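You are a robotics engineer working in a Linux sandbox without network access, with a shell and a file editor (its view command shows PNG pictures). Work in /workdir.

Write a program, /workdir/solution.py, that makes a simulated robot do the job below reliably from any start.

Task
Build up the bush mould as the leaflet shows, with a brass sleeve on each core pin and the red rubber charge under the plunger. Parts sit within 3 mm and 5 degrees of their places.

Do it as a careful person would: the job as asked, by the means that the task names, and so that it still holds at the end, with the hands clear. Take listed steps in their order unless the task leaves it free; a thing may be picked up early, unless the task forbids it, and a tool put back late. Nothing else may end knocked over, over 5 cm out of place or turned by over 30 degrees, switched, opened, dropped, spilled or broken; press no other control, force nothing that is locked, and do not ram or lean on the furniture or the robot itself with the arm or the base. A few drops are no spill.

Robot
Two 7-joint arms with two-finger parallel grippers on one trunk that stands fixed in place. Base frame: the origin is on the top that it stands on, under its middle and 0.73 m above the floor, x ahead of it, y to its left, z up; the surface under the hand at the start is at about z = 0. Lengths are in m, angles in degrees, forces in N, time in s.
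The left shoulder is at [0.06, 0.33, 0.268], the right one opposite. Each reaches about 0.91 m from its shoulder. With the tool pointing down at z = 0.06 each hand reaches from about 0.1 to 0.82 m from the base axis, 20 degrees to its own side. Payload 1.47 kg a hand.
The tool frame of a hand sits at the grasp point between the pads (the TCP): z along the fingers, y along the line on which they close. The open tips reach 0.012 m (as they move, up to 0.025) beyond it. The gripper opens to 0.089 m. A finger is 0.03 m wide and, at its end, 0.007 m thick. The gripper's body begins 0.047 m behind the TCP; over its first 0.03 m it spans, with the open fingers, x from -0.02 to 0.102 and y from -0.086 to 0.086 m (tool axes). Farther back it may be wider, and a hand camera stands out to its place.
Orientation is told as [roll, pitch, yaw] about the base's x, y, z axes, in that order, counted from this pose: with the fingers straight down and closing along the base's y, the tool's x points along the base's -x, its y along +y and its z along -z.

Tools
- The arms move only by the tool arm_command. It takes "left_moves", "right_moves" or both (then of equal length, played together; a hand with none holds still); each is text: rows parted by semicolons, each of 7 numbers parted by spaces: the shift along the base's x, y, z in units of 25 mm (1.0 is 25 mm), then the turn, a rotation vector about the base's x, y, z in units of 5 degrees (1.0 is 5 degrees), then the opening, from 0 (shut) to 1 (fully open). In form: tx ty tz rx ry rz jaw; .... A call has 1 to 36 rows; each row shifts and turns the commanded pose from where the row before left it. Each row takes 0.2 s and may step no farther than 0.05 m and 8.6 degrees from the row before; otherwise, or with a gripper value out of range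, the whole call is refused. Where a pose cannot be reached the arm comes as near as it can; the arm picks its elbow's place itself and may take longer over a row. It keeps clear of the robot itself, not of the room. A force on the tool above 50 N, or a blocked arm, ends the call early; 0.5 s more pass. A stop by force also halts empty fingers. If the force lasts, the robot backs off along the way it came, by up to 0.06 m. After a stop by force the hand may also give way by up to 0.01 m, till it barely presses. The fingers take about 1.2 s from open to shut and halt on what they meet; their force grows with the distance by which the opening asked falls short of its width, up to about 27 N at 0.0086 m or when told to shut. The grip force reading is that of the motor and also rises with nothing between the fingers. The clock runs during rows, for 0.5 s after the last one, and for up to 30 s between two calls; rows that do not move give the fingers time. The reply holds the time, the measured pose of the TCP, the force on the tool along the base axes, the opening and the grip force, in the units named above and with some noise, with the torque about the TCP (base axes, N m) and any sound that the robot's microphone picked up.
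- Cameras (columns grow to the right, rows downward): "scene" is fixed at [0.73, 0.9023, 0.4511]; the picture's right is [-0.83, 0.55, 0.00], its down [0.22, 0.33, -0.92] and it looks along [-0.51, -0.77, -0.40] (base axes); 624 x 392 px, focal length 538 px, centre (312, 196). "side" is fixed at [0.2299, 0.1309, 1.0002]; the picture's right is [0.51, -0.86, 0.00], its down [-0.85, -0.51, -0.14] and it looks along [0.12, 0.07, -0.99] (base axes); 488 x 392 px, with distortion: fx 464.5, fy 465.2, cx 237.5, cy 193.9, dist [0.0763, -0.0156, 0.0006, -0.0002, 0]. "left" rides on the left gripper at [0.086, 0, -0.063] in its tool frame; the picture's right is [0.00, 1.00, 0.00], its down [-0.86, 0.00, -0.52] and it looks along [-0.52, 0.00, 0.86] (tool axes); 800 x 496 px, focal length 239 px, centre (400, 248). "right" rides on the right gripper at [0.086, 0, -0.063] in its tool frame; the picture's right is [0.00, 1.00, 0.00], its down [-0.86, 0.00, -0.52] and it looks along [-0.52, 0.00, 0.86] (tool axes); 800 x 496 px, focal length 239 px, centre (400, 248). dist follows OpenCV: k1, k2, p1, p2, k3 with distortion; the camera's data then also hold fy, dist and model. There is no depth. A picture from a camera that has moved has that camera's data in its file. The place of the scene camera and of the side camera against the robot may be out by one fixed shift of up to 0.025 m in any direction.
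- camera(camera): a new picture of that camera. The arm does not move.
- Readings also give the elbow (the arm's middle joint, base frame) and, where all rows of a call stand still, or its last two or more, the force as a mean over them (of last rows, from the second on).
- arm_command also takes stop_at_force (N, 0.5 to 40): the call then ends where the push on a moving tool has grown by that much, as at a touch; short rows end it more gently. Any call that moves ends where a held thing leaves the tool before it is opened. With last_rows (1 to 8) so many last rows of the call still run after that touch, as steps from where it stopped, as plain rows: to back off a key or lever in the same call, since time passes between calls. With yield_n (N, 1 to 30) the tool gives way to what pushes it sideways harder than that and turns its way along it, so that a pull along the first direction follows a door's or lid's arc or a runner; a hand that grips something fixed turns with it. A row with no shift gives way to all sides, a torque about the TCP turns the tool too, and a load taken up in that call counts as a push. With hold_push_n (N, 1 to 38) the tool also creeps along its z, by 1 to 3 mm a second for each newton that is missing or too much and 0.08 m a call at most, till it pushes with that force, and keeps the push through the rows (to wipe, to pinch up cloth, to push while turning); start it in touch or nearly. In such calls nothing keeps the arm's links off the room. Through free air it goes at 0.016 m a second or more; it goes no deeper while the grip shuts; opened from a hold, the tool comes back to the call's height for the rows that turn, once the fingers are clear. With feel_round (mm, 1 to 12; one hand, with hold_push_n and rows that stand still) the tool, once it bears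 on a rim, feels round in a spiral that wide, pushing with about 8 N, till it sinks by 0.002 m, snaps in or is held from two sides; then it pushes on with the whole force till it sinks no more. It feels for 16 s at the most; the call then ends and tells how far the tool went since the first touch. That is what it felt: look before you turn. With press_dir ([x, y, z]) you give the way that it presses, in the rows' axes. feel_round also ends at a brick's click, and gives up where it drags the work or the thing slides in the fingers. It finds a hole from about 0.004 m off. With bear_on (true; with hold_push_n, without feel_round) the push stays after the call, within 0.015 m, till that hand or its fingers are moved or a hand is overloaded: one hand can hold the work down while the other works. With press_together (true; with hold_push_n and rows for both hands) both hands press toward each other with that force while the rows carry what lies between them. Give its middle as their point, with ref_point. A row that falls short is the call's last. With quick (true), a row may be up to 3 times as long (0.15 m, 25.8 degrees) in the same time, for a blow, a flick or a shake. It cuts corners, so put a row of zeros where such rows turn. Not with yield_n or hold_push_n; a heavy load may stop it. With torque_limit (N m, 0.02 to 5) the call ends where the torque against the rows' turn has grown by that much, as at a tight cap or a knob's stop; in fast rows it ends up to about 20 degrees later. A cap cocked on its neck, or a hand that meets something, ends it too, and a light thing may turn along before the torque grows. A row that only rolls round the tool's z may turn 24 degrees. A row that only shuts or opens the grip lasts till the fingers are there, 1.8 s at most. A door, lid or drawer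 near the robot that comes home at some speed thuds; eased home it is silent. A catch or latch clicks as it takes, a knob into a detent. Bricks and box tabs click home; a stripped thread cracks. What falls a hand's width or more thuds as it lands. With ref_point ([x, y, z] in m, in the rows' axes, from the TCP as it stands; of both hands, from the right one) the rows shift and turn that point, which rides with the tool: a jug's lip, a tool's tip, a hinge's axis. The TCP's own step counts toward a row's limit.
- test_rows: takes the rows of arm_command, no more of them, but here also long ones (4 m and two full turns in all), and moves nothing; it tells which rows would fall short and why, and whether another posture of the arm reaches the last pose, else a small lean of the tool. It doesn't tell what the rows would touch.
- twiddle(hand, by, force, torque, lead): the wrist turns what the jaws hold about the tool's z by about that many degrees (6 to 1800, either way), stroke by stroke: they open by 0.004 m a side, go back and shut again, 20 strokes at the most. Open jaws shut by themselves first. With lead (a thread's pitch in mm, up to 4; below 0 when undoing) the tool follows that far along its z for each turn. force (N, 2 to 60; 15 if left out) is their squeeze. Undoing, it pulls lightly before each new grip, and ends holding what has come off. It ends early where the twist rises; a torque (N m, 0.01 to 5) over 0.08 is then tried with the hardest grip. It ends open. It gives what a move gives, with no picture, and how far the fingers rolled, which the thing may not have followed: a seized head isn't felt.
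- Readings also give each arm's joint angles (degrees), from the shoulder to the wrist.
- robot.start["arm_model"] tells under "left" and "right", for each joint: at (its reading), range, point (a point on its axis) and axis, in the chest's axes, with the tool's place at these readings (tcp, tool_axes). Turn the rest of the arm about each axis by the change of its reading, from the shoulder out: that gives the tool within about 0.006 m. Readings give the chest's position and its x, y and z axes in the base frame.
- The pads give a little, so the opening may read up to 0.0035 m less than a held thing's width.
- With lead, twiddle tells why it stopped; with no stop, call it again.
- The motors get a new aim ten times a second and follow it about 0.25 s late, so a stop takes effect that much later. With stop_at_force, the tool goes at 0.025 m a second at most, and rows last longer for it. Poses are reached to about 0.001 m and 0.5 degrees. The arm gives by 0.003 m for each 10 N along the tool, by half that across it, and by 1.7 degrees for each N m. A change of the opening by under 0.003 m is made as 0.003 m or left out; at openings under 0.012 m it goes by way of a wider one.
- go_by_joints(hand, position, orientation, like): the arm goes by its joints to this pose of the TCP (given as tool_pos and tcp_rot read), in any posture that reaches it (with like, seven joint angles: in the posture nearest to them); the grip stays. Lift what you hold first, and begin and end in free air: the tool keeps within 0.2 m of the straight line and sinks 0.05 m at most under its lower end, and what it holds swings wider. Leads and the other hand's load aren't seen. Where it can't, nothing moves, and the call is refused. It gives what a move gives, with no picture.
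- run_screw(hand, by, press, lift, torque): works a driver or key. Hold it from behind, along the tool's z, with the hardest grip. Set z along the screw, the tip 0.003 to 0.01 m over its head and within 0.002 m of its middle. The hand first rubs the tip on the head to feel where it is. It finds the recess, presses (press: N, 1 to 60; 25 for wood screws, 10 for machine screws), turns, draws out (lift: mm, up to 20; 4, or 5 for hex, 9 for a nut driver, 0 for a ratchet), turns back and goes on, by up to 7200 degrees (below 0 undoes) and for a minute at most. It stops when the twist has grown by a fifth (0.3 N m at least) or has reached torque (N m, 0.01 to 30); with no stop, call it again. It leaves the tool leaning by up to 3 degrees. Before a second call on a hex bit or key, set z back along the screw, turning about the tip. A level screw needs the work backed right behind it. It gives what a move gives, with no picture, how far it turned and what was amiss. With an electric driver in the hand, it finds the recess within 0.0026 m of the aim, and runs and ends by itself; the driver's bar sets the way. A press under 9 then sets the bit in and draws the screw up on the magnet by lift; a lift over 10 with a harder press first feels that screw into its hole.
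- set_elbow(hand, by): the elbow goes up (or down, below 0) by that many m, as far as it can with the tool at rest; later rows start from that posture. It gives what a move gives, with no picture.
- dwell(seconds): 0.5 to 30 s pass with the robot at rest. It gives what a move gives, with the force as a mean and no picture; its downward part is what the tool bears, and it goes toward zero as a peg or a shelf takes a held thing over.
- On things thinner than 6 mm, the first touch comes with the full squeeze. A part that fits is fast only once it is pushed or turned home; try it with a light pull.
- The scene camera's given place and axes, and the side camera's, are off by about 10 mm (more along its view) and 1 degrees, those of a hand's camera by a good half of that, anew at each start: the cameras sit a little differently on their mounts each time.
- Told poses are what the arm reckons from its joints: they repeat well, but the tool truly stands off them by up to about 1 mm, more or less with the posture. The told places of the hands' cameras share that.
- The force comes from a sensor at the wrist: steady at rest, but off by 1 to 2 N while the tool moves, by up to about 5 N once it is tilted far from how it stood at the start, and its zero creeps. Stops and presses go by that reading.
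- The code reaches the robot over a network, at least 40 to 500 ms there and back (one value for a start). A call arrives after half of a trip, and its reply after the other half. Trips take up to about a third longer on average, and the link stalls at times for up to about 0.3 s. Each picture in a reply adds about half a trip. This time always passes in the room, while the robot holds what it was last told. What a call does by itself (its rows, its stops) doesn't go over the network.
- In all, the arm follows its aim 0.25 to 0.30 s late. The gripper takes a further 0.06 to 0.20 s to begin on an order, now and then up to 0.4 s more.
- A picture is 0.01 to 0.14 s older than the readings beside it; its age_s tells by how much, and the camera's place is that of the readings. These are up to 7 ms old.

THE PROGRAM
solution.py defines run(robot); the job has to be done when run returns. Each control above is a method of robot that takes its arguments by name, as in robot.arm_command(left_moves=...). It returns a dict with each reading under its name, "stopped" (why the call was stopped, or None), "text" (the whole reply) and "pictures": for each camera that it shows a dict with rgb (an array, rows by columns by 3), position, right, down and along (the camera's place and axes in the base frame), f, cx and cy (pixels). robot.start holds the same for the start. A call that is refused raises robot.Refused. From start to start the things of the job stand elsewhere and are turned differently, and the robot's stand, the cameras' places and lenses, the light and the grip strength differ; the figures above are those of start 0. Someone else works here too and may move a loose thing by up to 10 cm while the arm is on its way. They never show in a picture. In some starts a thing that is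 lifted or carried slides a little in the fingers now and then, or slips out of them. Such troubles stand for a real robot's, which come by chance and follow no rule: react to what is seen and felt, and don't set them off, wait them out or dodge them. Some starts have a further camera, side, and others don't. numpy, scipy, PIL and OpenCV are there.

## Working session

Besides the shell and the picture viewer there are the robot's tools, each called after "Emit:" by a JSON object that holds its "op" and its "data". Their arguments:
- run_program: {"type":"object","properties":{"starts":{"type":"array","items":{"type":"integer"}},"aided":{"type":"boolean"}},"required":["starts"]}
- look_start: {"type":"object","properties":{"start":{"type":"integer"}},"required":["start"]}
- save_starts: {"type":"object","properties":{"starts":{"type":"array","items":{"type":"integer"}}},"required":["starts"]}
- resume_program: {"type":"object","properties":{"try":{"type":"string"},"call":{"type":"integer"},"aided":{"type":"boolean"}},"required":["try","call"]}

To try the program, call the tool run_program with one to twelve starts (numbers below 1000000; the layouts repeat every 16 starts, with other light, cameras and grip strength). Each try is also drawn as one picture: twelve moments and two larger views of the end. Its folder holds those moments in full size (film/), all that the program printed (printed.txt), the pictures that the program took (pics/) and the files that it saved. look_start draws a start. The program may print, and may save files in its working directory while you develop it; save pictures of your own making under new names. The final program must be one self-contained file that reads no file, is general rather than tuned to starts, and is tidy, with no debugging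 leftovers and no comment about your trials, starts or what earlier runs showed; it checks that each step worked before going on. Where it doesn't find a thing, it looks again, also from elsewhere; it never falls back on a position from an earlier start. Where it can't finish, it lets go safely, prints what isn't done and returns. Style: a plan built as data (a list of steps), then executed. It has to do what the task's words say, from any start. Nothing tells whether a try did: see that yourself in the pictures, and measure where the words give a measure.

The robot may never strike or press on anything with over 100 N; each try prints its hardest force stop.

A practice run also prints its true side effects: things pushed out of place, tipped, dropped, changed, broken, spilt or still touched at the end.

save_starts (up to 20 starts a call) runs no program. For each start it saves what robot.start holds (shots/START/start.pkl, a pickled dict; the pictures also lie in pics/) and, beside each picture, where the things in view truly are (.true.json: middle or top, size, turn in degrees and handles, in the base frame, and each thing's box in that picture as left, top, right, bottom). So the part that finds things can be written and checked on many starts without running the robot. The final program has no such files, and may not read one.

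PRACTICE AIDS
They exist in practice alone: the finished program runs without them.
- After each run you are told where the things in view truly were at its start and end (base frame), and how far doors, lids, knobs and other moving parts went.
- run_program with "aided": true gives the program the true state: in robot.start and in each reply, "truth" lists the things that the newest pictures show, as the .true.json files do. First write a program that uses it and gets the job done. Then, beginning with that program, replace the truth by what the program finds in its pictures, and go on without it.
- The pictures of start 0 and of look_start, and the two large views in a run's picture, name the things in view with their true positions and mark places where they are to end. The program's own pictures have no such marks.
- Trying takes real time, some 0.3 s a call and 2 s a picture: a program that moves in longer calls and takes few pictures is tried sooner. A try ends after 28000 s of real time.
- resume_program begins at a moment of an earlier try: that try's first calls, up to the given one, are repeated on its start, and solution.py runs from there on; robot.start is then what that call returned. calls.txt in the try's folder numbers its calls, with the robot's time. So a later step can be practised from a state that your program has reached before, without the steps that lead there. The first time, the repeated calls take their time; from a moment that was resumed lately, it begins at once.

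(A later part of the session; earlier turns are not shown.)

Emit:
{"op": "run_program", "data": {"starts": [83,80,81,82,84,85,86,87]}}

```text
start 83: the program ran to its end; ended at 608 s after 341 calls; force stops 0; side effects: none; picture: runs/034_start83/film.png
truly, at the start (base frame, m): mould base middle [0.482, 0.206, 0.014], turned -140.0 degrees; core pin middle [0.417, 0.063, 0.026], turned 86.0 degrees; core pin middle [0.375, 0.066, 0.026], turned 86.0 degrees; core pin middle [0.333, 0.069, 0.026], turned 86.0 degrees; guide pin middle [0.4, 0.018, 0.036], turned 86.0 degrees; guide pin middle [0.344, 0.022, 0.036], turned 86.0 degrees; brass sleeve middle [0.355, 0.134, 0.013], turned -12.0 degrees; brass sleeve middle [0.226, 0.074, 0.013], turned -95.0 degrees; brass sleeve middle [0.292, 0.154, 0.013], turned -74.0 degrees; cavity plate middle [0.67, 0.201, 0.013], turned -93.0 degrees; transfer pot middle [0.618, -0.097, 0.012], turned -5.0 degrees; rubber charge middle [0.475, -0.062, 0.006], turned 140.0 degrees; mould plunger middle [0.546, 0.041, 0.014], turned -1.0 degrees; pin block middle [0.374, 0.043, 0.009], turned 176.0 degrees; mould leaflet middle [0.59, -0.279, 0.133], turned -179.0 degrees
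truly, at the end (base frame, m): mould base middle [0.482, 0.206, 0.014], turned -140.0 degrees; core pin middle [0.456, 0.184, 0.032], turned 143.0 degrees; core pin middle [0.482, 0.206, 0.032], turned 131.0 degrees; core pin middle [0.509, 0.228, 0.032], turned 144.0 degrees; guide pin middle [0.429, 0.162, 0.042], turned 99.0 degrees; guide pin middle [0.536, 0.25, 0.042], turned 152.0 degrees; brass sleeve middle [0.457, 0.184, 0.041], turned 62.0 degrees; brass sleeve middle [0.509, 0.228, 0.041], turned 19.0 degrees; brass sleeve middle [0.483, 0.206, 0.041], turned -4.0 degrees; cavity plate middle [0.483, 0.206, 0.041], turned -140.0 degrees; transfer pot middle [0.483, 0.206, 0.066], turned 40.0 degrees; rubber charge middle [0.483, 0.205, 0.065], turned -140.0 degrees; mould plunger middle [0.483, 0.206, 0.084], turned 40.0 degrees; mould leaflet middle [0.59, -0.279, 0.133], turned -179.0 degrees
cavity plate: the cavity plate isn't where it was
The mould is built.

start 80: the program ran to its end; ended at 912 s after 363 calls; force stops 0; side effects: none; picture: runs/034_start80/film.png
truly, at the start (base frame, m): mould base middle [0.283, 0.317, 0.014], turned 66.0 degrees; core pin middle [0.287, 0.056, 0.026], turned 120.0 degrees; core pin middle [0.251, 0.035, 0.026], turned 120.0 degrees; core pin middle [0.214, 0.014, 0.026], turned 120.0 degrees; guide pin middle [0.298, 0.009, 0.036], turned 120.0 degrees; guide pin middle [0.249, -0.019, 0.036], turned 120.0 degrees; brass sleeve middle [0.433, 0.223, 0.013], turned 47.0 degrees; brass sleeve middle [0.104, 0.004, 0.013], turned -117.0 degrees; brass sleeve middle [0.299, 0.124, 0.013], turned -163.0 degrees; cavity plate middle [0.463, 0.334, 0.013], turned -135.0 degrees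; transfer pot middle [0.587, 0.29, 0.012], turned -134.0 degrees; rubber charge middle [0.485, 0.152, 0.006], turned -135.0 degrees; mould plunger middle [0.399, 0.461, 0.014], turned -176.0 degrees; mould leaflet middle [0.564, -0.027, 0.133], turned -138.0 degrees; pin block middle [0.262, 0.015, 0.009], turned -150.0 degrees; rubber puck middle [0.548, 0.513, 0.006], turned 135.0 degrees
truly, at the end (base frame, m): mould base middle [0.283, 0.317, 0.014], turned 66.0 degrees; core pin middle [0.27, 0.286, 0.032], turned 157.0 degrees; core pin middle [0.283, 0.317, 0.032], turned -144.0 degrees; core pin middle [0.297, 0.348, 0.032], turned -144.0 degrees; guide pin middle [0.256, 0.254, 0.042], turned 168.0 degrees; guide pin middle [0.31, 0.381, 0.042], turned 168.0 degrees; brass sleeve middle [0.27, 0.286, 0.041], turned 104.0 degrees; brass sleeve middle [0.297, 0.348, 0.041], turned -47.0 degrees; brass sleeve middle [0.284, 0.317, 0.041], turned -76.0 degrees; cavity plate middle [0.283, 0.317, 0.041], turned -113.0 degrees; transfer pot middle [0.283, 0.318, 0.066], turned 67.0 degrees; rubber charge middle [0.283, 0.317, 0.065], turned 67.0 degrees; mould plunger middle [0.283, 0.318, 0.084], turned -113.0 degrees
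transfer pot: the part has slipped out of the fingers
rubber charge: the part has slipped out of the fingers
The mould is built.

start 81: the program ran to its end; ended at 761 s after 366 calls; force stops 0; side effects: none; picture: runs/034_start81/film.png
truly, at the start (base frame, m): mould base middle [0.349, 0.196, 0.014], turned -141.0 degrees; core pin middle [0.199, 0.117, 0.026], turned 102.0 degrees; core pin middle [0.158, 0.108, 0.026], turned 102.0 degrees; core pin middle [0.117, 0.099, 0.026], turned 102.0 degrees; guide pin middle [0.195, 0.069, 0.036], turned 102.0 degrees; guide pin middle [0.14, 0.057, 0.036], turned 102.0 degrees; brass sleeve middle [0.287, 0.45, 0.013], turned -164.0 degrees; brass sleeve middle [0.48, 0.167, 0.013], turned -115.0 degrees; brass sleeve middle [0.203, 0.218, 0.013], turned 176.0 degrees; cavity plate middle [0.485, 0.332, 0.013], turned -117.0 degrees; transfer pot middle [0.587, 0.292, 0.012], turned -138.0 degrees; rubber charge middle [0.201, 0.342, 0.006], turned -99.0 degrees; mould plunger middle [0.444, 0.476, 0.014], turned 104.0 degrees; mould leaflet middle [0.547, 0.002, 0.133], turned -144.0 degrees; pin block middle [0.163, 0.085, 0.009], turned -168.0 degrees; rubber puck middle [0.548, 0.513, 0.006], turned 135.0 degrees
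truly, at the end (base frame, m): mould base middle [0.349, 0.196, 0.014], turned -141.0 degrees; core pin middle [0.322, 0.174, 0.032], turned 130.0 degrees; core pin middle [0.349, 0.196, 0.032], turned 177.0 degrees; core pin middle [0.375, 0.217, 0.032], turned -174.0 degrees; guide pin middle [0.295, 0.152, 0.042], turned 130.0 degrees; guide pin middle [0.402, 0.239, 0.042], turned 159.0 degrees; brass sleeve middle [0.375, 0.216, 0.041], turned -163.0 degrees; brass sleeve middle [0.323, 0.175, 0.041], turned -62.0 degrees; brass sleeve middle [0.349, 0.196, 0.041], turned -100.0 degrees; cavity plate middle [0.349, 0.195, 0.041], turned 39.0 degrees; transfer pot middle [0.349, 0.196, 0.066], turned -141.0 degrees; rubber charge middle [0.35, 0.196, 0.065], turned -141.0 degrees; mould plunger middle [0.349, 0.196, 0.084], turned 39.0 degrees
cavity plate: the part has slipped out of the fingers
The mould is built.

start 82: the program ran to its end; ended at 709 s after 317 calls; force stops 0; side effects: none; picture: runs/034_start82/film.png
truly, at the start (base frame, m): mould base middle [0.264, 0.358, 0.014], turned -41.0 degrees; core pin middle [0.377, 0.167, 0.026], turned 123.0 degrees; core pin middle [0.342, 0.144, 0.026], turned 123.0 degrees; core pin middle [0.306, 0.121, 0.026], turned 123.0 degrees; guide pin middle [0.39, 0.121, 0.036], turned 123.0 degrees; guide pin middle [0.344, 0.091, 0.036], turned 123.0 degrees; brass sleeve middle [0.429, 0.068, 0.013], turned -139.0 degrees; brass sleeve middle [0.313, 0.243, 0.013], turned 69.0 degrees; brass sleeve middle [0.264, 0.034, 0.013], turned -171.0 degrees; cavity plate middle [0.525, 0.447, 0.013], turned -100.0 degrees; transfer pot middle [0.58, 0.275, 0.012], turned 74.0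 degrees; rubber charge middle [0.71, 0.38, 0.006], turned 4.0 degrees; mould plunger middle [0.387, 0.528, 0.014], turned -16.0 degrees; pin block middle [0.354, 0.125, 0.009], turned -147.0 degrees; mould leaflet middle [0.631, 0.035, 0.133], turned -137.0 degrees
truly, at the end (base frame, m): mould base middle [0.264, 0.358, 0.014], turned -41.0 degrees; core pin middle [0.29, 0.336, 0.032], turned 169.0 degrees; core pin middle [0.264, 0.358, 0.032], turned 153.0 degrees; core pin middle [0.239, 0.381, 0.032], turned 151.0 degrees; guide pin middle [0.316, 0.313, 0.042], turned 138.0 degrees; guide pin middle [0.212, 0.403, 0.042], turned -162.0 degrees; brass sleeve middle [0.264, 0.358, 0.041], turned -151.0 degrees; brass sleeve middle [0.29, 0.336, 0.041], turned 72.0 degrees; brass sleeve middle [0.239, 0.38, 0.041], turned -98.0 degrees; cavity plate middle [0.264, 0.358, 0.041], turned 139.0 degrees; transfer pot middle [0.264, 0.358, 0.066], turned -41.0 degrees; rubber charge middle [0.265, 0.358, 0.065], turned -42.0 degrees; mould plunger middle [0.264, 0.358, 0.084], turned -41.0 degrees
sleeve 2: the brass sleeve isn't where it was
The mould is built.

start 84: the program ran to its end; ended at 576 s after 316 calls; force stops 0; side effects: none; picture: runs/034_start84/film.png
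truly, at the start (base frame, m): mould base middle [0.255, 0.27, 0.014], turned 2.0 degrees; core pin middle [0.392, 0.206, 0.026], turned 125.0 degrees; core pin middle [0.358, 0.182, 0.026], turned 125.0 degrees; core pin middle [0.324, 0.158, 0.026], turned 125.0 degrees; guide pin middle [0.407, 0.16, 0.036], turned 125.0 degrees; guide pin middle [0.361, 0.128, 0.036], turned 125.0 degrees; brass sleeve middle [0.382, 0.458, 0.013], turned -141.0 degrees; brass sleeve middle [0.529, 0.311, 0.013], turned -57.0 degrees; brass sleeve middle [0.334, 0.408, 0.013], turned 176.0 degrees; cavity plate middle [0.47, 0.367, 0.013], turned -144.0 degrees; transfer pot middle [0.608, 0.3, 0.012], turned 47.0 degrees; rubber charge middle [0.529, 0.175, 0.006], turned -171.0 degrees; mould plunger middle [0.487, 0.578, 0.014], turned 170.0 degrees; mould leaflet middle [0.658, 0.063, 0.133], turned -140.0 degrees; pin block middle [0.371, 0.163, 0.009], turned -145.0 degrees; rubber puck middle [0.619, 0.583, 0.006], turned 135.0 degrees
truly, at the end (base frame, m): mould base middle [0.255, 0.27, 0.014], turned 2.0 degrees; core pin middle [0.289, 0.271, 0.032], turned 137.0 degrees; core pin middle [0.255, 0.27, 0.032], turned 149.0 degrees; core pin middle [0.221, 0.269, 0.032], turned 138.0 degrees; guide pin middle [0.324, 0.273, 0.042], turned 137.0 degrees; guide pin middle [0.186, 0.267, 0.042], turned 138.0 degrees; brass sleeve middle [0.255, 0.27, 0.041], turned -155.0 degrees; brass sleeve middle [0.289, 0.271, 0.041], turned -39.0 degrees; brass sleeve middle [0.221, 0.269, 0.041], turned 159.0 degrees; cavity plate middle [0.255, 0.27, 0.041], turned -178.0 degrees; transfer pot middle [0.254, 0.27, 0.066], turned 2.0 degrees; rubber charge middle [0.255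, 0.269, 0.065], turned -178.0 degrees; mould plunger middle [0.254, 0.27, 0.084], turned -178.0 degrees
The mould is built.

start 85: the program ran to its end; ended at 715 s after 344 calls; force stops 0; side effects: none; picture: runs/034_start85/film.png
truly, at the start (base frame, m): mould base middle [0.59, 0.115, 0.014], turned 9.0 degrees; core pin middle [0.286, 0.027, 0.026], turned 115.0 degrees; core pin middle [0.248, 0.009, 0.026], turned 115.0 degrees; core pin middle [0.209, -0.009, 0.026], turned 115.0 degrees; guide pin middle [0.292, -0.021, 0.036], turned 115.0 degrees; guide pin middle [0.241, -0.044, 0.036], turned 115.0 degrees; brass sleeve middle [0.214, 0.187, 0.013], turned 106.0 degrees; brass sleeve middle [0.334, -0.139, 0.013], turned -67.0 degrees; brass sleeve middle [0.528, 0.209, 0.013], turned 169.0 degrees; cavity plate middle [0.444, -0.027, 0.013], turned 18.0 degrees; transfer pot middle [0.733, -0.064, 0.012], turned -85.0 degrees; rubber charge middle [0.401, 0.095, 0.006], turned -58.0 degrees; mould plunger middle [0.611, -0.012, 0.014], turned 44.0 degrees; pin block middle [0.257, -0.012, 0.009], turned -155.0 degrees; mould leaflet middle [0.574, -0.274, 0.133], turned 177.0 degrees
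truly, at the end (base frame, m): mould base middle [0.591, 0.115, 0.014], turned 9.0 degrees; core pin middle [0.557, 0.11, 0.032], turned 145.0 degrees; core pin middle [0.591, 0.115, 0.032], turned 159.0 degrees; core pin middle [0.624, 0.121, 0.032], turned 159.0 degrees; guide pin middle [0.523, 0.104, 0.042], turned 156.0 degrees; guide pin middle [0.659, 0.127, 0.042], turned 175.0 degrees; brass sleeve middle [0.624, 0.121, 0.041], turned 167.0 degrees; brass sleeve middle [0.591, 0.115, 0.041], turned -42.0 degrees; brass sleeve middle [0.557, 0.109, 0.041], turned -167.0 degrees; cavity plate middle [0.591, 0.115, 0.041], turned 10.0 degrees; transfer pot middle [0.592, 0.115, 0.066], turned -170.0 degrees; rubber charge middle [0.592, 0.115, 0.065], turned -169.0 degrees; mould plunger middle [0.592, 0.115, 0.084], turned 10.0 degrees; mould leaflet middle [0.574, -0.274, 0.133], turned 177.0 degrees
The mould is built.

start 86: the program ran to its end; ended at 741 s after 322 calls; force stops 0; side effects: none; picture: runs/034_start86/film.png
truly, at the start (base frame, m): mould base middle [0.579, 0.043, 0.014], turned 89.0 degrees; core pin middle [0.405, 0.08, 0.026], turned 103.0 degrees; core pin middle [0.364, 0.071, 0.026], turned 103.0 degrees; core pin middle [0.323, 0.062, 0.026], turned 103.0 degrees; guide pin middle [0.402, 0.032, 0.036], turned 103.0 degrees; guide pin middle [0.347, 0.02, 0.036], turned 103.0 degrees; brass sleeve middle [0.589, -0.089, 0.013], turned 141.0 degrees; brass sleeve middle [0.479, -0.052, 0.013], turned -138.0 degrees; brass sleeve middle [0.334, 0.139, 0.013], turned -31.0 degrees; cavity plate middle [0.736, 0.079, 0.013], turned 175.0 degrees; transfer pot middle [0.748, -0.027, 0.012], turned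 168.0 degrees; rubber charge middle [0.711, 0.274, 0.006], turned -107.0 degrees; mould plunger middle [0.57, 0.251, 0.014], turned 26.0 degrees; pin block middle [0.369, 0.049, 0.009], turned -167.0 degrees; mould leaflet middle [0.673, -0.219, 0.133], turned -178.0 degrees
truly, at the end (base frame, m): mould base middle [0.579, 0.043, 0.014], turned 89.0 degrees; core pin middle [0.578, 0.009, 0.032], turned 130.0 degrees; core pin middle [0.579, 0.043, 0.032], turned 75.0 degrees; core pin middle [0.579, 0.077, 0.032], turned 86.0 degrees; guide pin middle [0.578, -0.026, 0.042], turned 133.0 degrees; guide pin middle [0.58, 0.112, 0.042], turned 134.0 degrees; brass sleeve middle [0.578, 0.008, 0.041], turned 6.0 degrees; brass sleeve middle [0.579, 0.042, 0.041], turned 176.0 degrees; brass sleeve middle [0.579, 0.076, 0.041], turned -92.0 degrees; cavity plate middle [0.579, 0.042, 0.041], turned 89.0 degrees; transfer pot middle [0.58, 0.042, 0.066], turned 89.0 degrees; rubber charge middle [0.579, 0.043, 0.065], turned 90.0 degrees; mould plunger middle [0.58, 0.042, 0.084], turned -91.0 degrees
The mould is built.

start 87: the program ran to its end; ended at 639 s after 353 calls; force stops 0; side effects: none; picture: runs/034_start87/film.png
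truly, at the start (base frame, m): mould base middle [0.509, -0.027, 0.014], turned 99.0 degrees; core pin middle [0.407, -0.043, 0.026], turned 93.0 degrees; core pin middle [0.365, -0.046, 0.026], turned 93.0 degrees; core pin middle [0.323, -0.048, 0.026], turned 93.0 degrees; guide pin middle [0.396, -0.09, 0.036], turned 93.0 degrees; guide pin middle [0.34, -0.093, 0.036], turned 93.0 degrees; brass sleeve middle [0.633, -0.1, 0.013], turned 68.0 degrees; brass sleeve middle [0.328, 0.083, 0.013], turned -50.0 degrees; brass sleeve middle [0.429, 0.116, 0.013], turned 17.0 degrees; cavity plate middle [0.73, 0.029, 0.013], turned -174.0 degrees; transfer pot middle [0.771, -0.065, 0.012], turned 179.0 degrees; rubber charge middle [0.582, 0.237, 0.006], turned -157.0 degrees; mould plunger middle [0.665, 0.13, 0.014], turned 30.0 degrees; pin block middle [0.366, -0.069, 0.009], turned -177.0 degrees; mould leaflet middle [0.64, -0.27, 0.133], turned 178.0 degrees
truly, at the end (base frame, m): mould base middle [0.508, -0.027, 0.014], turned 99.0 degrees; core pin middle [0.513, -0.061, 0.032], turned 131.0 degrees; core pin middle [0.508, -0.027, 0.032], turned 88.0 degrees; core pin middle [0.503, 0.007, 0.032], turned 98.0 degrees; guide pin middle [0.519, -0.095, 0.042], turned 84.0 degrees; guide pin middle [0.497, 0.041, 0.042], turned 142.0 degrees; brass sleeve middle [0.513, -0.061, 0.041], turned 17.0 degrees; brass sleeve middle [0.503, 0.006, 0.041], turned -87.0 degrees; brass sleeve middle [0.508, -0.028, 0.041], turned -34.0 degrees; cavity plate middle [0.508, -0.027, 0.041], turned 99.0 degrees; transfer pot middle [0.508, -0.027, 0.066], turned -81.0 degrees; rubber charge middle [0.508, -0.027, 0.065], turned 100.0 degrees; mould plunger middle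 [0.508, -0.028, 0.084], turned -81.0 degrees
The mould is built.
```

Emit:
{"op": "run_program", "data": {"starts": [88,89,90,91,92,93,94,95]}}

```text
start 88: the program ran to its end; ended at 693 s after 362 calls; force stops 0; side effects: none; picture: runs/035_start88/film.png
truly, at the start (base frame, m): mould base middle [0.384, 0.418, 0.014], turned 68.0 degrees; core pin middle [0.266, 0.237, 0.026], turned 120.0 degrees; core pin middle [0.229, 0.216, 0.026], turned 120.0 degrees; core pin middle [0.193, 0.194, 0.026], turned 120.0 degrees; guide pin middle [0.277, 0.19, 0.036], turned 120.0 degrees; guide pin middle [0.228, 0.162, 0.036], turned 120.0 degrees; brass sleeve middle [0.334, 0.113, 0.013], turned -42.0 degrees; brass sleeve middle [0.447, 0.266, 0.013], turned 105.0 degrees; brass sleeve middle [0.444, 0.315, 0.013], turned -42.0 degrees; cavity plate middle [0.537, 0.398, 0.013], turned -132.0 degrees; transfer pot middle [0.671, 0.358, 0.012], turned 79.0 degrees; rubber charge middle [0.536, 0.17, 0.006], turned 39.0 degrees; mould plunger middle [0.377, 0.598, 0.014], turned 61.0 degrees; mould leaflet middle [0.674, 0.065, 0.133], turned -134.0 degrees; pin block middle [0.241, 0.196, 0.009], turned -150.0 degrees; rubber puck middle [0.619, 0.583, 0.006], turned 135.0 degrees
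truly, at the end (base frame, m): mould base middle [0.385, 0.416, 0.014], turned 68.0 degrees; core pin middle [0.372, 0.384, 0.032], turned 170.0 degrees; core pin middle [0.385, 0.416, 0.032], turned -153.0 degrees; core pin middle [0.398, 0.447, 0.032], turned -125.0 degrees; guide pin middle [0.359, 0.352, 0.042], turned 144.0 degrees; guide pin middle [0.411, 0.48, 0.042], turned -157.0 degrees; brass sleeve middle [0.398, 0.447, 0.041], turned 71.0 degrees; brass sleeve middle [0.385, 0.416, 0.041], turned 180.0 degrees; brass sleeve middle [0.372, 0.385, 0.041], turned -2.0 degrees; cavity plate middle [0.385, 0.415, 0.041], turned -112.0 degrees; transfer pot middle [0.385, 0.415, 0.066], turned 68.0 degrees; rubber charge middle [0.384, 0.416, 0.065], turned 67.0 degrees; mould plunger middle [0.385, 0.416, 0.084], turned 68.0 degrees
core pin 3: the part has slipped out of the fingers
cavity plate: the cavity plate isn't where it was
The mould is built.

start 89: the program ran to its end; ended at 801 s after 373 calls; force stops 0; side effects: none; picture: runs/035_start89/film.png
truly, at the start (base frame, m): mould base middle [0.494, 0.26, 0.014], turned -141.0 degrees; core pin middle [0.361, 0.172, 0.026], turned 105.0 degrees; core pin middle [0.32, 0.161, 0.026], turned 105.0 degrees; core pin middle [0.28, 0.15, 0.026], turned 105.0 degrees; guide pin middle [0.359, 0.124, 0.036], turned 105.0 degrees; guide pin middle [0.305, 0.109, 0.036], turned 105.0 degrees; brass sleeve middle [0.436, 0.33, 0.013], turned -2.0 degrees; brass sleeve middle [0.33, 0.292, 0.013], turned 159.0 degrees; brass sleeve middle [0.176, 0.037, 0.013], turned -18.0 degrees; cavity plate middle [0.539, 0.514, 0.013], turned 129.0 degrees; transfer pot middle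 [0.587, 0.211, 0.012], turned 43.0 degrees; rubber charge middle [0.195, 0.305, 0.006], turned 55.0 degrees; mould plunger middle [0.392, 0.451, 0.014], turned 122.0 degrees; mould leaflet middle [0.595, -0.017, 0.133], turned -135.0 degrees; pin block middle [0.326, 0.139, 0.009], turned -165.0 degrees; rubber puck middle [0.619, 0.583, 0.006], turned 135.0 degrees
truly, at the end (base frame, m): mould base middle [0.494, 0.26, 0.014], turned -141.0 degrees; core pin middle [0.468, 0.238, 0.032], turned 160.0 degrees; core pin middle [0.495, 0.26, 0.032], turned 142.0 degrees; core pin middle [0.521, 0.281, 0.032], turned 163.0 degrees; guide pin middle [0.44, 0.216, 0.042], turned 99.0 degrees; guide pin middle [0.548, 0.303, 0.042], turned 157.0 degrees; brass sleeve middle [0.468, 0.239, 0.041], turned 36.0 degrees; brass sleeve middle [0.495, 0.26, 0.041], turned -148.0 degrees; brass sleeve middle [0.521, 0.281, 0.041], turned 109.0 degrees; cavity plate middle [0.494, 0.259, 0.041], turned 39.0 degrees; transfer pot middle [0.495, 0.26, 0.066], turned 39.0 degrees; rubber charge middle [0.495, 0.26, 0.065], turned 38.0 degrees; mould plunger middle [0.495, 0.26, 0.084], turned -141.0 degrees
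cavity plate: the part has slipped out of the fingers
cavity plate: the part has slipped out of the fingers
The mould is built.

start 90: the program ran to its end; ended at 585 s after 322 calls; force stops 0; side effects: none; picture: runs/035_start90/film.png
truly, at the start (base frame, m): mould base middle [0.329, 0.233, 0.014], turned -134.0 degrees; core pin middle [0.256, 0.057, 0.026], turned 112.0 degrees; core pin middle [0.216, 0.041, 0.026], turned 112.0 degrees; core pin middle [0.177, 0.026, 0.026], turned 112.0 degrees; guide pin middle [0.259, 0.009, 0.036], turned 112.0 degrees; guide pin middle [0.207, -0.012, 0.036], turned 112.0 degrees; brass sleeve middle [0.255, 0.272, 0.013], turned -47.0 degrees; brass sleeve middle [0.419, 0.325, 0.013], turned 16.0 degrees; brass sleeve middle [0.388, 0.127, 0.013], turned 32.0 degrees; cavity plate middle [0.252, 0.447, 0.013], turned 66.0 degrees; transfer pot middle [0.59, 0.28, 0.012], turned 67.0 degrees; rubber charge middle [0.446, 0.19, 0.006], turned 117.0 degrees; mould plunger middle [0.486, 0.41, 0.014], turned 30.0 degrees; rubber puck middle [0.548, 0.513, 0.006], turned 135.0 degrees; rubber puck middle [0.59, 0.47, 0.006], turned 135.0 degrees; rubber puck middle [0.59, 0.554, 0.006], turned 135.0 degrees
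truly, at the end (base frame, m): mould base middle [0.329, 0.233, 0.014], turned -134.0 degrees; core pin middle [0.305, 0.208, 0.032], turned 136.0 degrees; core pin middle [0.329, 0.233, 0.032], turned -165.0 degrees; core pin middle [0.353, 0.257, 0.032], turned -168.0 degrees; guide pin middle [0.28, 0.184, 0.042], turned 124.0 degrees; guide pin middle [0.377, 0.282, 0.042], turned 150.0 degrees; brass sleeve middle [0.305, 0.208, 0.041], turned 15.0 degrees; brass sleeve middle [0.353, 0.257, 0.041], turned 64.0 degrees; brass sleeve middle [0.329, 0.233, 0.041], turned 114.0 degrees; cavity plate middle [0.329, 0.232, 0.041], turned 45.0 degrees; transfer pot middle [0.329, 0.233, 0.066], turned 45.0 degrees; rubber charge middle [0.33, 0.233, 0.065], turned -133.0 degrees; mould plunger middle [0.329, 0.233, 0.084], turned 45.0 degrees
The mould is built.

start 91: the program ran to its end; ended at 971 s after 491 calls; force stops 0; side effects: none; picture: runs/035_start91/film.png
truly, at the start (base frame, m): mould base middle [0.38, 0.252, 0.014], turned 29.0 degrees; core pin middle [0.311, 0.128, 0.026], turned 131.0 degrees; core pin middle [0.279, 0.101, 0.026], turned 131.0 degrees; core pin middle [0.248, 0.073, 0.026], turned 131.0 degrees; guide pin middle [0.331, 0.084, 0.036], turned 131.0 degrees; guide pin middle [0.288, 0.047, 0.036], turned 131.0 degrees; brass sleeve middle [0.489, 0.185, 0.013], turned -124.0 degrees; brass sleeve middle [0.095, 0.155, 0.013], turned -171.0 degrees; brass sleeve middle [0.422, 0.072, 0.013], turned -64.0 degrees; cavity plate middle [0.54, 0.393, 0.013], turned -127.0 degrees; transfer pot middle [0.615, 0.273, 0.012], turned -126.0 degrees; rubber charge middle [0.355, 0.377, 0.006], turned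 -163.0 degrees; mould plunger middle [0.433, 0.538, 0.014], turned -108.0 degrees; mould leaflet middle [0.657, 0.055, 0.133], turned -133.0 degrees; pin block middle [0.295, 0.083, 0.009], turned -139.0 degrees; rubber puck middle [0.583, 0.548, 0.006], turned 135.0 degrees
truly, at the end (base frame, m): mould base middle [0.38, 0.252, 0.014], turned 29.0 degrees; core pin middle [0.35, 0.236, 0.032], turned 153.0 degrees; core pin middle [0.38, 0.252, 0.032], turned 179.0 degrees; core pin middle [0.41, 0.269, 0.032], turned 177.0 degrees; guide pin middle [0.32, 0.219, 0.042], turned 106.0 degrees; guide pin middle [0.44, 0.286, 0.042], turned 177.0 degrees; brass sleeve middle [0.38, 0.253, 0.041], turned 7.0 degrees; brass sleeve middle [0.41, 0.269, 0.041], turned -67.0 degrees; brass sleeve middle [0.351, 0.236, 0.041], turned -34.0 degrees; cavity plate middle [0.38, 0.252, 0.041], turned -151.0 degrees; transfer pot middle [0.379, 0.253, 0.066], turned 29.0 degrees; rubber charge middle [0.38, 0.252, 0.065], turned -151.0 degrees; mould plunger middle [0.379, 0.252, 0.084], turned 29.0 degrees
sleeve 1: the part has slipped out of the fingers
guide pin 1: the part has slipped out of the fingers
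transfer pot: the part has slipped out of the fingers
plunger: it doesn't go in
The mould is built.

start 92: the program ran to its end; ended at 723 s after 374 calls; force stops 0; side effects: none; picture: runs/035_start92/film.png
truly, at the start (base frame, m): mould base middle [0.469, 0.18, 0.014], turned 143.0 degrees; core pin middle [0.3, 0.041, 0.026], turned 156.0 degrees; core pin middle [0.283, 0.003, 0.026], turned 156.0 degrees; core pin middle [0.265, -0.036, 0.026], turned 156.0 degrees; guide pin middle [0.336, 0.009, 0.036], turned 156.0 degrees; guide pin middle [0.313, -0.042, 0.036], turned 156.0 degrees; brass sleeve middle [0.135, 0.187, 0.013], turned -1.0 degrees; brass sleeve middle [0.366, 0.244, 0.013], turned 149.0 degrees; brass sleeve middle [0.341, 0.216, 0.013], turned 130.0 degrees; cavity plate middle [0.509, 0.379, 0.013], turned -109.0 degrees; transfer pot middle [0.613, 0.296, 0.012], turned -151.0 degrees; rubber charge middle [0.187, 0.306, 0.006], turned -33.0 degrees; mould plunger middle [0.257, 0.166, 0.014], turned -33.0 degrees; pin block middle [0.304, -0.007, 0.009], turned -114.0 degrees; mould leaflet middle [0.609, 0.001, 0.133], turned -136.0 degrees; rubber puck middle [0.548, 0.513, 0.006], turned 135.0 degrees
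truly, at the end (base frame, m): mould base middle [0.469, 0.18, 0.014], turned 143.0 degrees; core pin middle [0.496, 0.16, 0.032], turned 174.0 degrees; core pin middle [0.469, 0.18, 0.032], turned -159.0 degrees; core pin middle [0.441, 0.201, 0.032], turned -171.0 degrees; guide pin middle [0.524, 0.139, 0.042], turned -171.0 degrees; guide pin middle [0.413, 0.222, 0.042], turned -138.0 degrees; brass sleeve middle [0.442, 0.201, 0.041], turned 31.0 degrees; brass sleeve middle [0.496, 0.16, 0.041], turned 52.0 degrees; brass sleeve middle [0.469, 0.18, 0.041], turned 109.0 degrees; cavity plate middle [0.469, 0.18, 0.041], turned 143.0 degrees; transfer pot middle [0.469, 0.18, 0.066], turned 143.0 degrees; rubber charge middle [0.47, 0.18, 0.065], turned -38.0 degrees; mould plunger middle [0.469, 0.18, 0.084], turned -37.0 degrees
guide pin 2: the part has slipped out of the fingers
The mould is built.

start 93: the program ran to its end; ended at 635 s after 340 calls; force stops 0; side effects: none; picture: runs/035_start93/film.png
truly, at the start (base frame, m): mould base middle [0.554, -0.016, 0.014], turned -31.0 degrees; core pin middle [0.398, 0.074, 0.026], turned 95.0 degrees; core pin middle [0.356, 0.07, 0.026], turned 95.0 degrees; core pin middle [0.315, 0.066, 0.026], turned 95.0 degrees; guide pin middle [0.389, 0.027, 0.036], turned 95.0 degrees; guide pin middle [0.333, 0.021, 0.036], turned 95.0 degrees; brass sleeve middle [0.356, -0.035, 0.013], turned -144.0 degrees; brass sleeve middle [0.56, 0.157, 0.013], turned 16.0 degrees; brass sleeve middle [0.444, 0.169, 0.013], turned -159.0 degrees; cavity plate middle [0.607, 0.25, 0.013], turned 19.0 degrees; transfer pot middle [0.771, -0.017, 0.012], turned -19.0 degrees; rubber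 charge middle [0.425, 0.225, 0.006], turned 29.0 degrees; mould plunger middle [0.808, 0.194, 0.014], turned -95.0 degrees; mould leaflet middle [0.636, -0.238, 0.133], turned -179.0 degrees; pin block middle [0.359, 0.047, 0.009], turned -175.0 degrees
truly, at the end (base frame, m): mould base middle [0.554, -0.016, 0.014], turned -31.0 degrees; core pin middle [0.583, -0.034, 0.032], turned 135.0 degrees; core pin middle [0.554, -0.017, 0.032], turned 103.0 degrees; core pin middle [0.525, 0.001, 0.032], turned 105.0 degrees; guide pin middle [0.613, -0.052, 0.042], turned 104.0 degrees; guide pin middle [0.495, 0.019, 0.042], turned 118.0 degrees; brass sleeve middle [0.554, -0.017, 0.041], turned -115.0 degrees; brass sleeve middle [0.583, -0.035, 0.041], turned -1.0 degrees; brass sleeve middle [0.525, 0.001, 0.041], turned -160.0 degrees; cavity plate middle [0.554, -0.017, 0.041], turned -31.0 degrees; transfer pot middle [0.554, -0.017, 0.066], turned -31.0 degrees; rubber charge middle [0.555, -0.017, 0.065], turned -30.0 degrees; mould plunger middle [0.555, -0.017, 0.084], turned -31.0 degrees
The mould is built.

start 94: the program ran to its end; ended at 687 s after 345 calls; force stops 0; side effects: none; picture: runs/035_start94/film.png
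truly, at the start (base frame, m): mould base middle [0.375, 0.206, 0.014], turned 28.0 degrees; core pin middle [0.263, 0.096, 0.026], turned 138.0 degrees; core pin middle [0.235, 0.065, 0.026], turned 138.0 degrees; core pin middle [0.207, 0.033, 0.026], turned 138.0 degrees; guide pin middle [0.288, 0.055, 0.036], turned 138.0 degrees; guide pin middle [0.251, 0.013, 0.036], turned 138.0 degrees; brass sleeve middle [0.371, -0.01, 0.013], turned 96.0 degrees; brass sleeve middle [0.255, 0.35, 0.013], turned -66.0 degrees; brass sleeve middle [0.196, 0.175, 0.013], turned 128.0 degrees; cavity plate middle [0.556, 0.31, 0.013], turned 134.0 degrees; transfer pot middle [0.445, 0.101, 0.012], turned -130.0 degrees; rubber charge middle [0.163, 0.255, 0.006], turned 67.0 degrees; mould plunger middle [0.365, 0.46, 0.014], turned -18.0 degrees; mould leaflet middle [0.563, -0.012, 0.133], turned -133.0 degrees; pin block middle [0.253, 0.05, 0.009], turned -132.0 degrees; rubber puck middle [0.548, 0.513, 0.006], turned 135.0 degrees
truly, at the end (base frame, m): mould base middle [0.375, 0.206, 0.014], turned 27.0 degrees; core pin middle [0.345, 0.19, 0.032], turned 131.0 degrees; core pin middle [0.375, 0.206, 0.032], turned -167.0 degrees; core pin middle [0.405, 0.222, 0.032], turned -168.0 degrees; guide pin middle [0.314, 0.174, 0.042], turned 148.0 degrees; guide pin middle [0.436, 0.238, 0.042], turned -165.0 degrees; brass sleeve middle [0.406, 0.222, 0.041], turned -131.0 degrees; brass sleeve middle [0.375, 0.206, 0.041], turned -39.0 degrees; brass sleeve middle [0.345, 0.191, 0.041], turned -160.0 degrees; cavity plate middle [0.375, 0.206, 0.041], turned -153.0 degrees; transfer pot middle [0.374, 0.205, 0.066], turned -153.0 degrees; rubber charge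 middle [0.375, 0.206, 0.065], turned -153.0 degrees; mould plunger middle [0.375, 0.205, 0.084], turned 28.0 degrees
The mould is built.

start 95: the program ran to its end; ended at 1004 s after 393 calls; force stops 0; side effects: none; picture: runs/035_start95/film.png
truly, at the start (base frame, m): mould base middle [0.541, 0.151, 0.014], turned 21.0 degrees; core pin middle [0.529, 0.013, 0.026], turned 91.0 degrees; core pin middle [0.487, 0.012, 0.026], turned 91.0 degrees; core pin middle [0.445, 0.011, 0.026], turned 91.0 degrees; guide pin middle [0.516, -0.033, 0.036], turned 91.0 degrees; guide pin middle [0.46, -0.035, 0.036], turned 91.0 degrees; brass sleeve middle [0.594, -0.06, 0.013], turned 82.0 degrees; brass sleeve middle [0.312, 0.016, 0.013], turned -114.0 degrees; brass sleeve middle [0.402, -0.113, 0.013], turned 113.0 degrees; cavity plate middle [0.721, -0.008, 0.013], turned 180.0 degrees; transfer pot middle [0.735, -0.102, 0.012], turned -1.0 degrees; rubber charge middle [0.347, 0.194, 0.006], turned 43.0 degrees; mould plunger middle [0.733, 0.075, 0.014], turned 157.0 degrees; pin block middle [0.487, -0.011, 0.009], turned -179.0 degrees; mould leaflet middle [0.645, -0.255, 0.133], turned 178.0 degrees
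truly, at the end (base frame, m): mould base middle [0.541, 0.151, 0.014], turned 21.0 degrees; core pin middle [0.51, 0.139, 0.032], turned 169.0 degrees; core pin middle [0.542, 0.151, 0.032], turned 138.0 degrees; core pin middle [0.573, 0.163, 0.032], turned 126.0 degrees; guide pin middle [0.477, 0.126, 0.042], turned 81.0 degrees; guide pin middle [0.606, 0.176, 0.042], turned 126.0 degrees; brass sleeve middle [0.511, 0.139, 0.041], turned 134.0 degrees; brass sleeve middle [0.542, 0.151, 0.041], turned -46.0 degrees; brass sleeve middle [0.573, 0.163, 0.041], turned 165.0 degrees; cavity plate middle [0.542, 0.151, 0.041], turned -159.0 degrees; transfer pot middle [0.542, 0.151, 0.066], turned 21.0 degrees; rubber charge middle [0.542, 0.152, 0.065], turned 21.0 degrees; mould plunger middle [0.542, 0.152, 0.084], turned -159.0 degrees
core pin 1: the part has slipped out of the fingers
core pin 1: the part has slipped out of the fingers
The mould is built.
```

View /workdir/runs/034_start80/film.png

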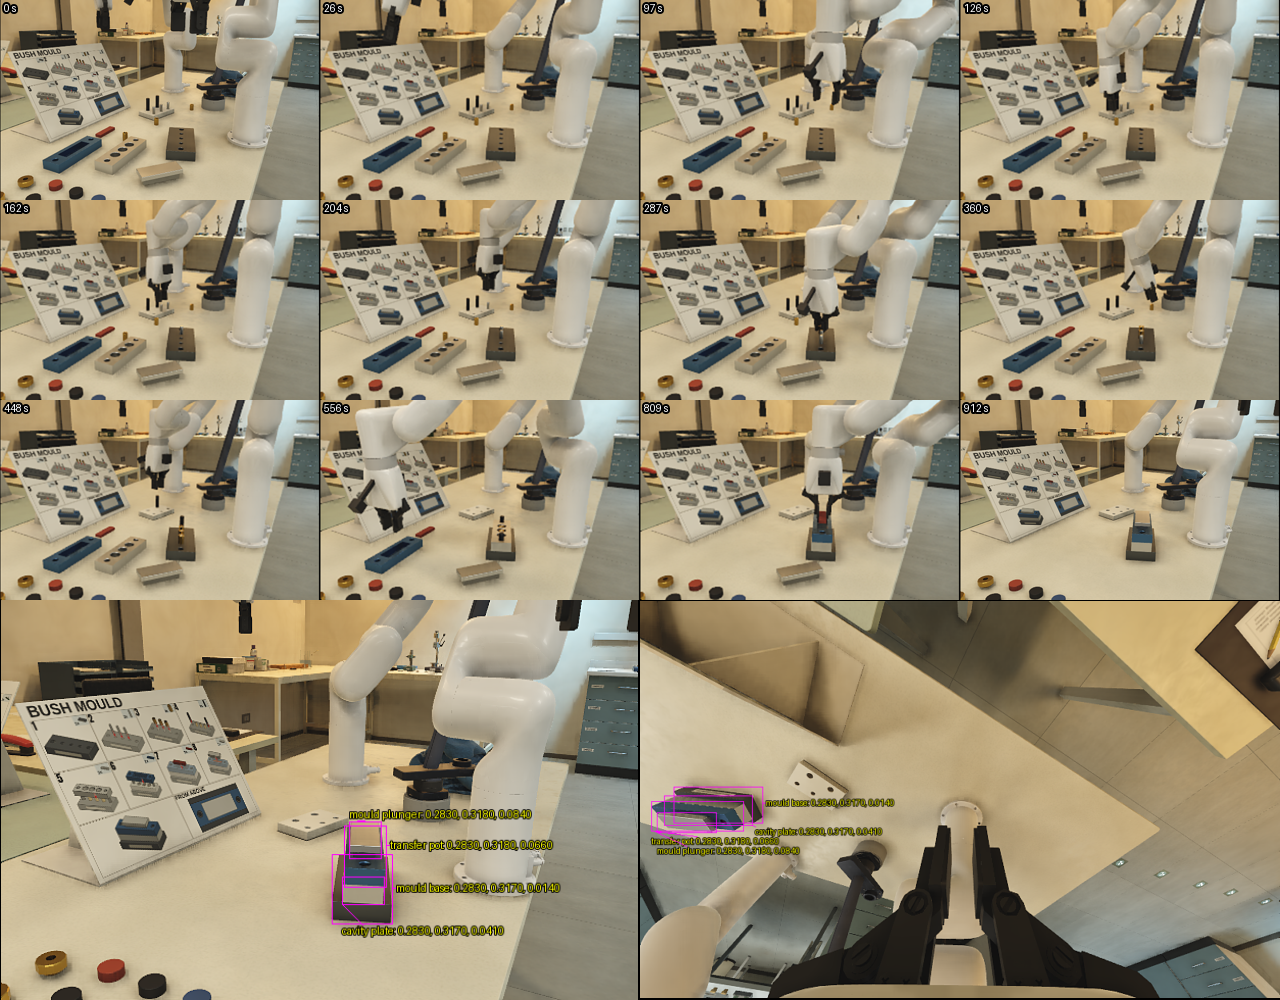

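```bash
cd /workdir && ls runs/035_start91 && cat runs/035_start91/printed.txt && tail -n 150 runs/035_start91/calls.txt | cut -c1-170; cat tmp/last.py
```

```text
calls.txt
film
film.png
pics
printed.txt
solution.py
sleeve 1: the part has slipped out of the fingers
guide pin 1: the part has slipped out of the fingers
transfer pot: the part has slipped out of the fingers
plunger: it doesn't go in
The mould is built.
342 717.2 s arm_command
343 717.4 s camera
344 719.7 s arm_command
345 719.8 s camera
346 723.5 s arm_command
347 723.6 s camera
348 724.7 s set_elbow
349 730.8 s arm_command
350 730.9 s camera
351 735.7 s arm_command
352 735.8 s camera
353 739.3 s arm_command
354 739.4 s camera
355 741.1 s arm_command
356 742.8 s arm_command
357 744.4 s arm_command
358 747.2 s arm_command
359 747.3 s camera
360 749.2 s arm_command
361 752.1 s arm_command
362 752.2 s camera
363 756.4 s arm_command
364 756.5 s camera
365 759.2 s arm_command
366 759.3 s camera
367 761.9 s arm_command
368 763.5 s arm_command
369 763.6 s camera
370 765.5 s arm_command
371 767.1 s arm_command
372 768.8 s arm_command
373 771.8 s arm_command
374 773.0 s arm_command
375 774.5 s arm_command
376 774.6 s camera
377 776.6 s arm_command
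378 780.1 s arm_command
379 781.3 s arm_command
380 783.0 s arm_command
381 783.0 s camera
382 785.1 s arm_command
383 786.8 s arm_command
384 788.4 s arm_command
385 790.0 s arm_command
386 793.0 s arm_command
387 794.3 s arm_command
388 795.7 s arm_command
389 795.8 s camera
390 797.9 s arm_command
391 799.5 s arm_command
392 801.2 s arm_command
393 802.8 s arm_command
394 805.6 s arm_command
395 806.8 s arm_command
396 808.2 s arm_command
397 808.3 s camera
398 810.2 s arm_command
399 813.3 s arm_command
400 814.5 s arm_command
401 815.9 s arm_command
402 816.0 s camera
403 818.1 s arm_command
404 819.8 s arm_command
405 821.4 s arm_command
406 823.0 s arm_command
407 825.8 s arm_command
408 827.0 s arm_command
409 828.5 s arm_command
410 828.6 s camera
411 830.8 s arm_command
412 834.2 s arm_command
413 835.4 s arm_command
414 836.8 s arm_command
415 836.9 s camera
416 839.0 s arm_command
417 840.7 s arm_command
418 842.3 s arm_command
419 845.1 s arm_command
420 846.4 s arm_command
421 847.8 s arm_command
422 847.9 s camera
423 849.8 s arm_command
424 852.7 s arm_command
425 853.9 s arm_command
426 855.3 s arm_command
427 855.4 s camera
428 857.5 s arm_command
429 860.2 s arm_command
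430 861.5 s arm_command
431 862.9 s arm_command
432 863.0 s camera
433 865.1 s arm_command
434 866.8 s arm_command
435 868.4 s arm_command
436 871.2 s arm_command
437 872.4 s arm_command
438 873.9 s arm_command
439 874.0 s camera
440 876.1 s arm_command
441 877.8 s arm_command
442 879.4 s arm_command
443 881.0 s arm_command
444 883.8 s arm_command
445 885.0 s arm_command
446 886.4 s arm_command
447 886.5 s camera
448 888.6 s arm_command
449 890.3 s arm_command
450 891.9 s arm_command
451 894.8 s arm_command
452 896.0 s arm_command
453 897.5 s arm_command
454 897.6 s camera
455 899.7 s arm_command
456 901.3 s arm_command
457 902.9 s arm_command
458 905.8 s arm_command
459 907.0 s arm_command
460 908.4 s arm_command
461 908.5 s camera
462 910.6 s arm_command
463 912.2 s arm_command
464 913.9 s arm_command
465 915.5 s arm_command
466 918.1 s arm_command
467 919.3 s arm_command
468 921.1 s arm_command
469 927.3 s arm_command
470 927.4 s camera
471 929.0 s set_elbow
472 931.5 s arm_command
473 931.6 s camera
474 933.3 s set_elbow
475 935.2 s arm_command
476 936.8 s arm_command
477 936.9 s camera
478 938.8 s arm_command
479 942.9 s arm_command
480 944.6 s arm_command
481 946.2 s arm_command
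482 948.9 s arm_command
483 949.0 s camera
484 950.2 s set_elbow
485 955.1 s arm_command
486 955.2 s camera
487 958.9 s arm_command
488 959.0 s camera
489 965.2 s arm_command
490 965.3 s camera
491 970.6 s arm_command
import sys,glob,json,cv2,numpy as np
d,x,y,yaw=sys.argv[1:5]
p=np.array([float(x),float(y),0.071]);a=np.radians(float(yaw));R=np.array([[np.cos(a),-np.sin(a),0],[np.sin(a),np.cos(a),0],[0,0,1]]);crops=[]
for f in sorted(glob.glob(f'/workdir/runs/{d}/pics/*_left.json'))[int(sys.argv[5]):int(sys.argv[6]) or None]:
    c=json.load(open(f));v=p-c['position'];z=v@c['along']
    if z<0.08 or z>0.3: continue
    u,w=v@c['right']/z*c['f']+c['cx'],v@c['down']/z*c['f']+c['cy'];r=int(0.075/z*c['f'])
    if not(80<u<720 and 40<w<440): continue
    im=cv2.copyMakeBorder(cv2.imread(f[:-4]+'png'),300,300,300,300,0)
    im=cv2.resize(im[int(w)+300-r:int(w)+300+r,int(u)+300-r:int(u)+300+r],(300,300),interpolation=cv2.INTER_CUBIC)
    cv2.putText(im,f.split('/')[-1][:3],(4,16),0,0.55,(0,255,255),1);crops.append(im)
crops=crops[-15:];crops+=[crops[0]*0]*(15-len(crops))
cv2.imwrite('/workdir/tmp/a.png',np.vstack([np.hstack(crops[i:i+5]) for i in (0,5,10)]))
```

```bash
cd /workdir && ls runs/035_start91/pics | tail -n 70 | tr '\n' ' '; python tmp/last.py 035_start91 0.38 0.252 29 -26 0
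```

```text
374_left.json 374_left.png 376_left.json 376_left.png 382_left.json 382_left.png 385_left.json 385_left.png 387_left.json 387_left.png 389_left.json 389_left.png 393_left.json 393_left.png 395_left.json 395_left.png 397_left.json 397_left.png 402_left.json 402_left.png 405_left.json 405_left.png 407_left.json 407_left.png 409_left.json 409_left.png 412_left.json 412_left.png 420_left.json 420_left.png 425_left.json 425_left.png 433_left.json 433_left.png 441_left.json 441_left.png 447_left.json 447_left.png 455_left.json 455_left.png 460_left.json 460_left.png 467_left.json 467_left.png 472_left.json 472_left.png 478_left.json 478_left.png 485_left.json 485_left.png 493_left.json 493_left.png 500_left.json 500_left.png 508_left.json 508_left.png 517_left.json 517_left.png 520_left.json 520_left.png 524_left.json 524_left.png 530_left.json 530_left.png 534_left.json 534_left.png 536_left.json 536_left.png 538_left.json 538_left.png 
```

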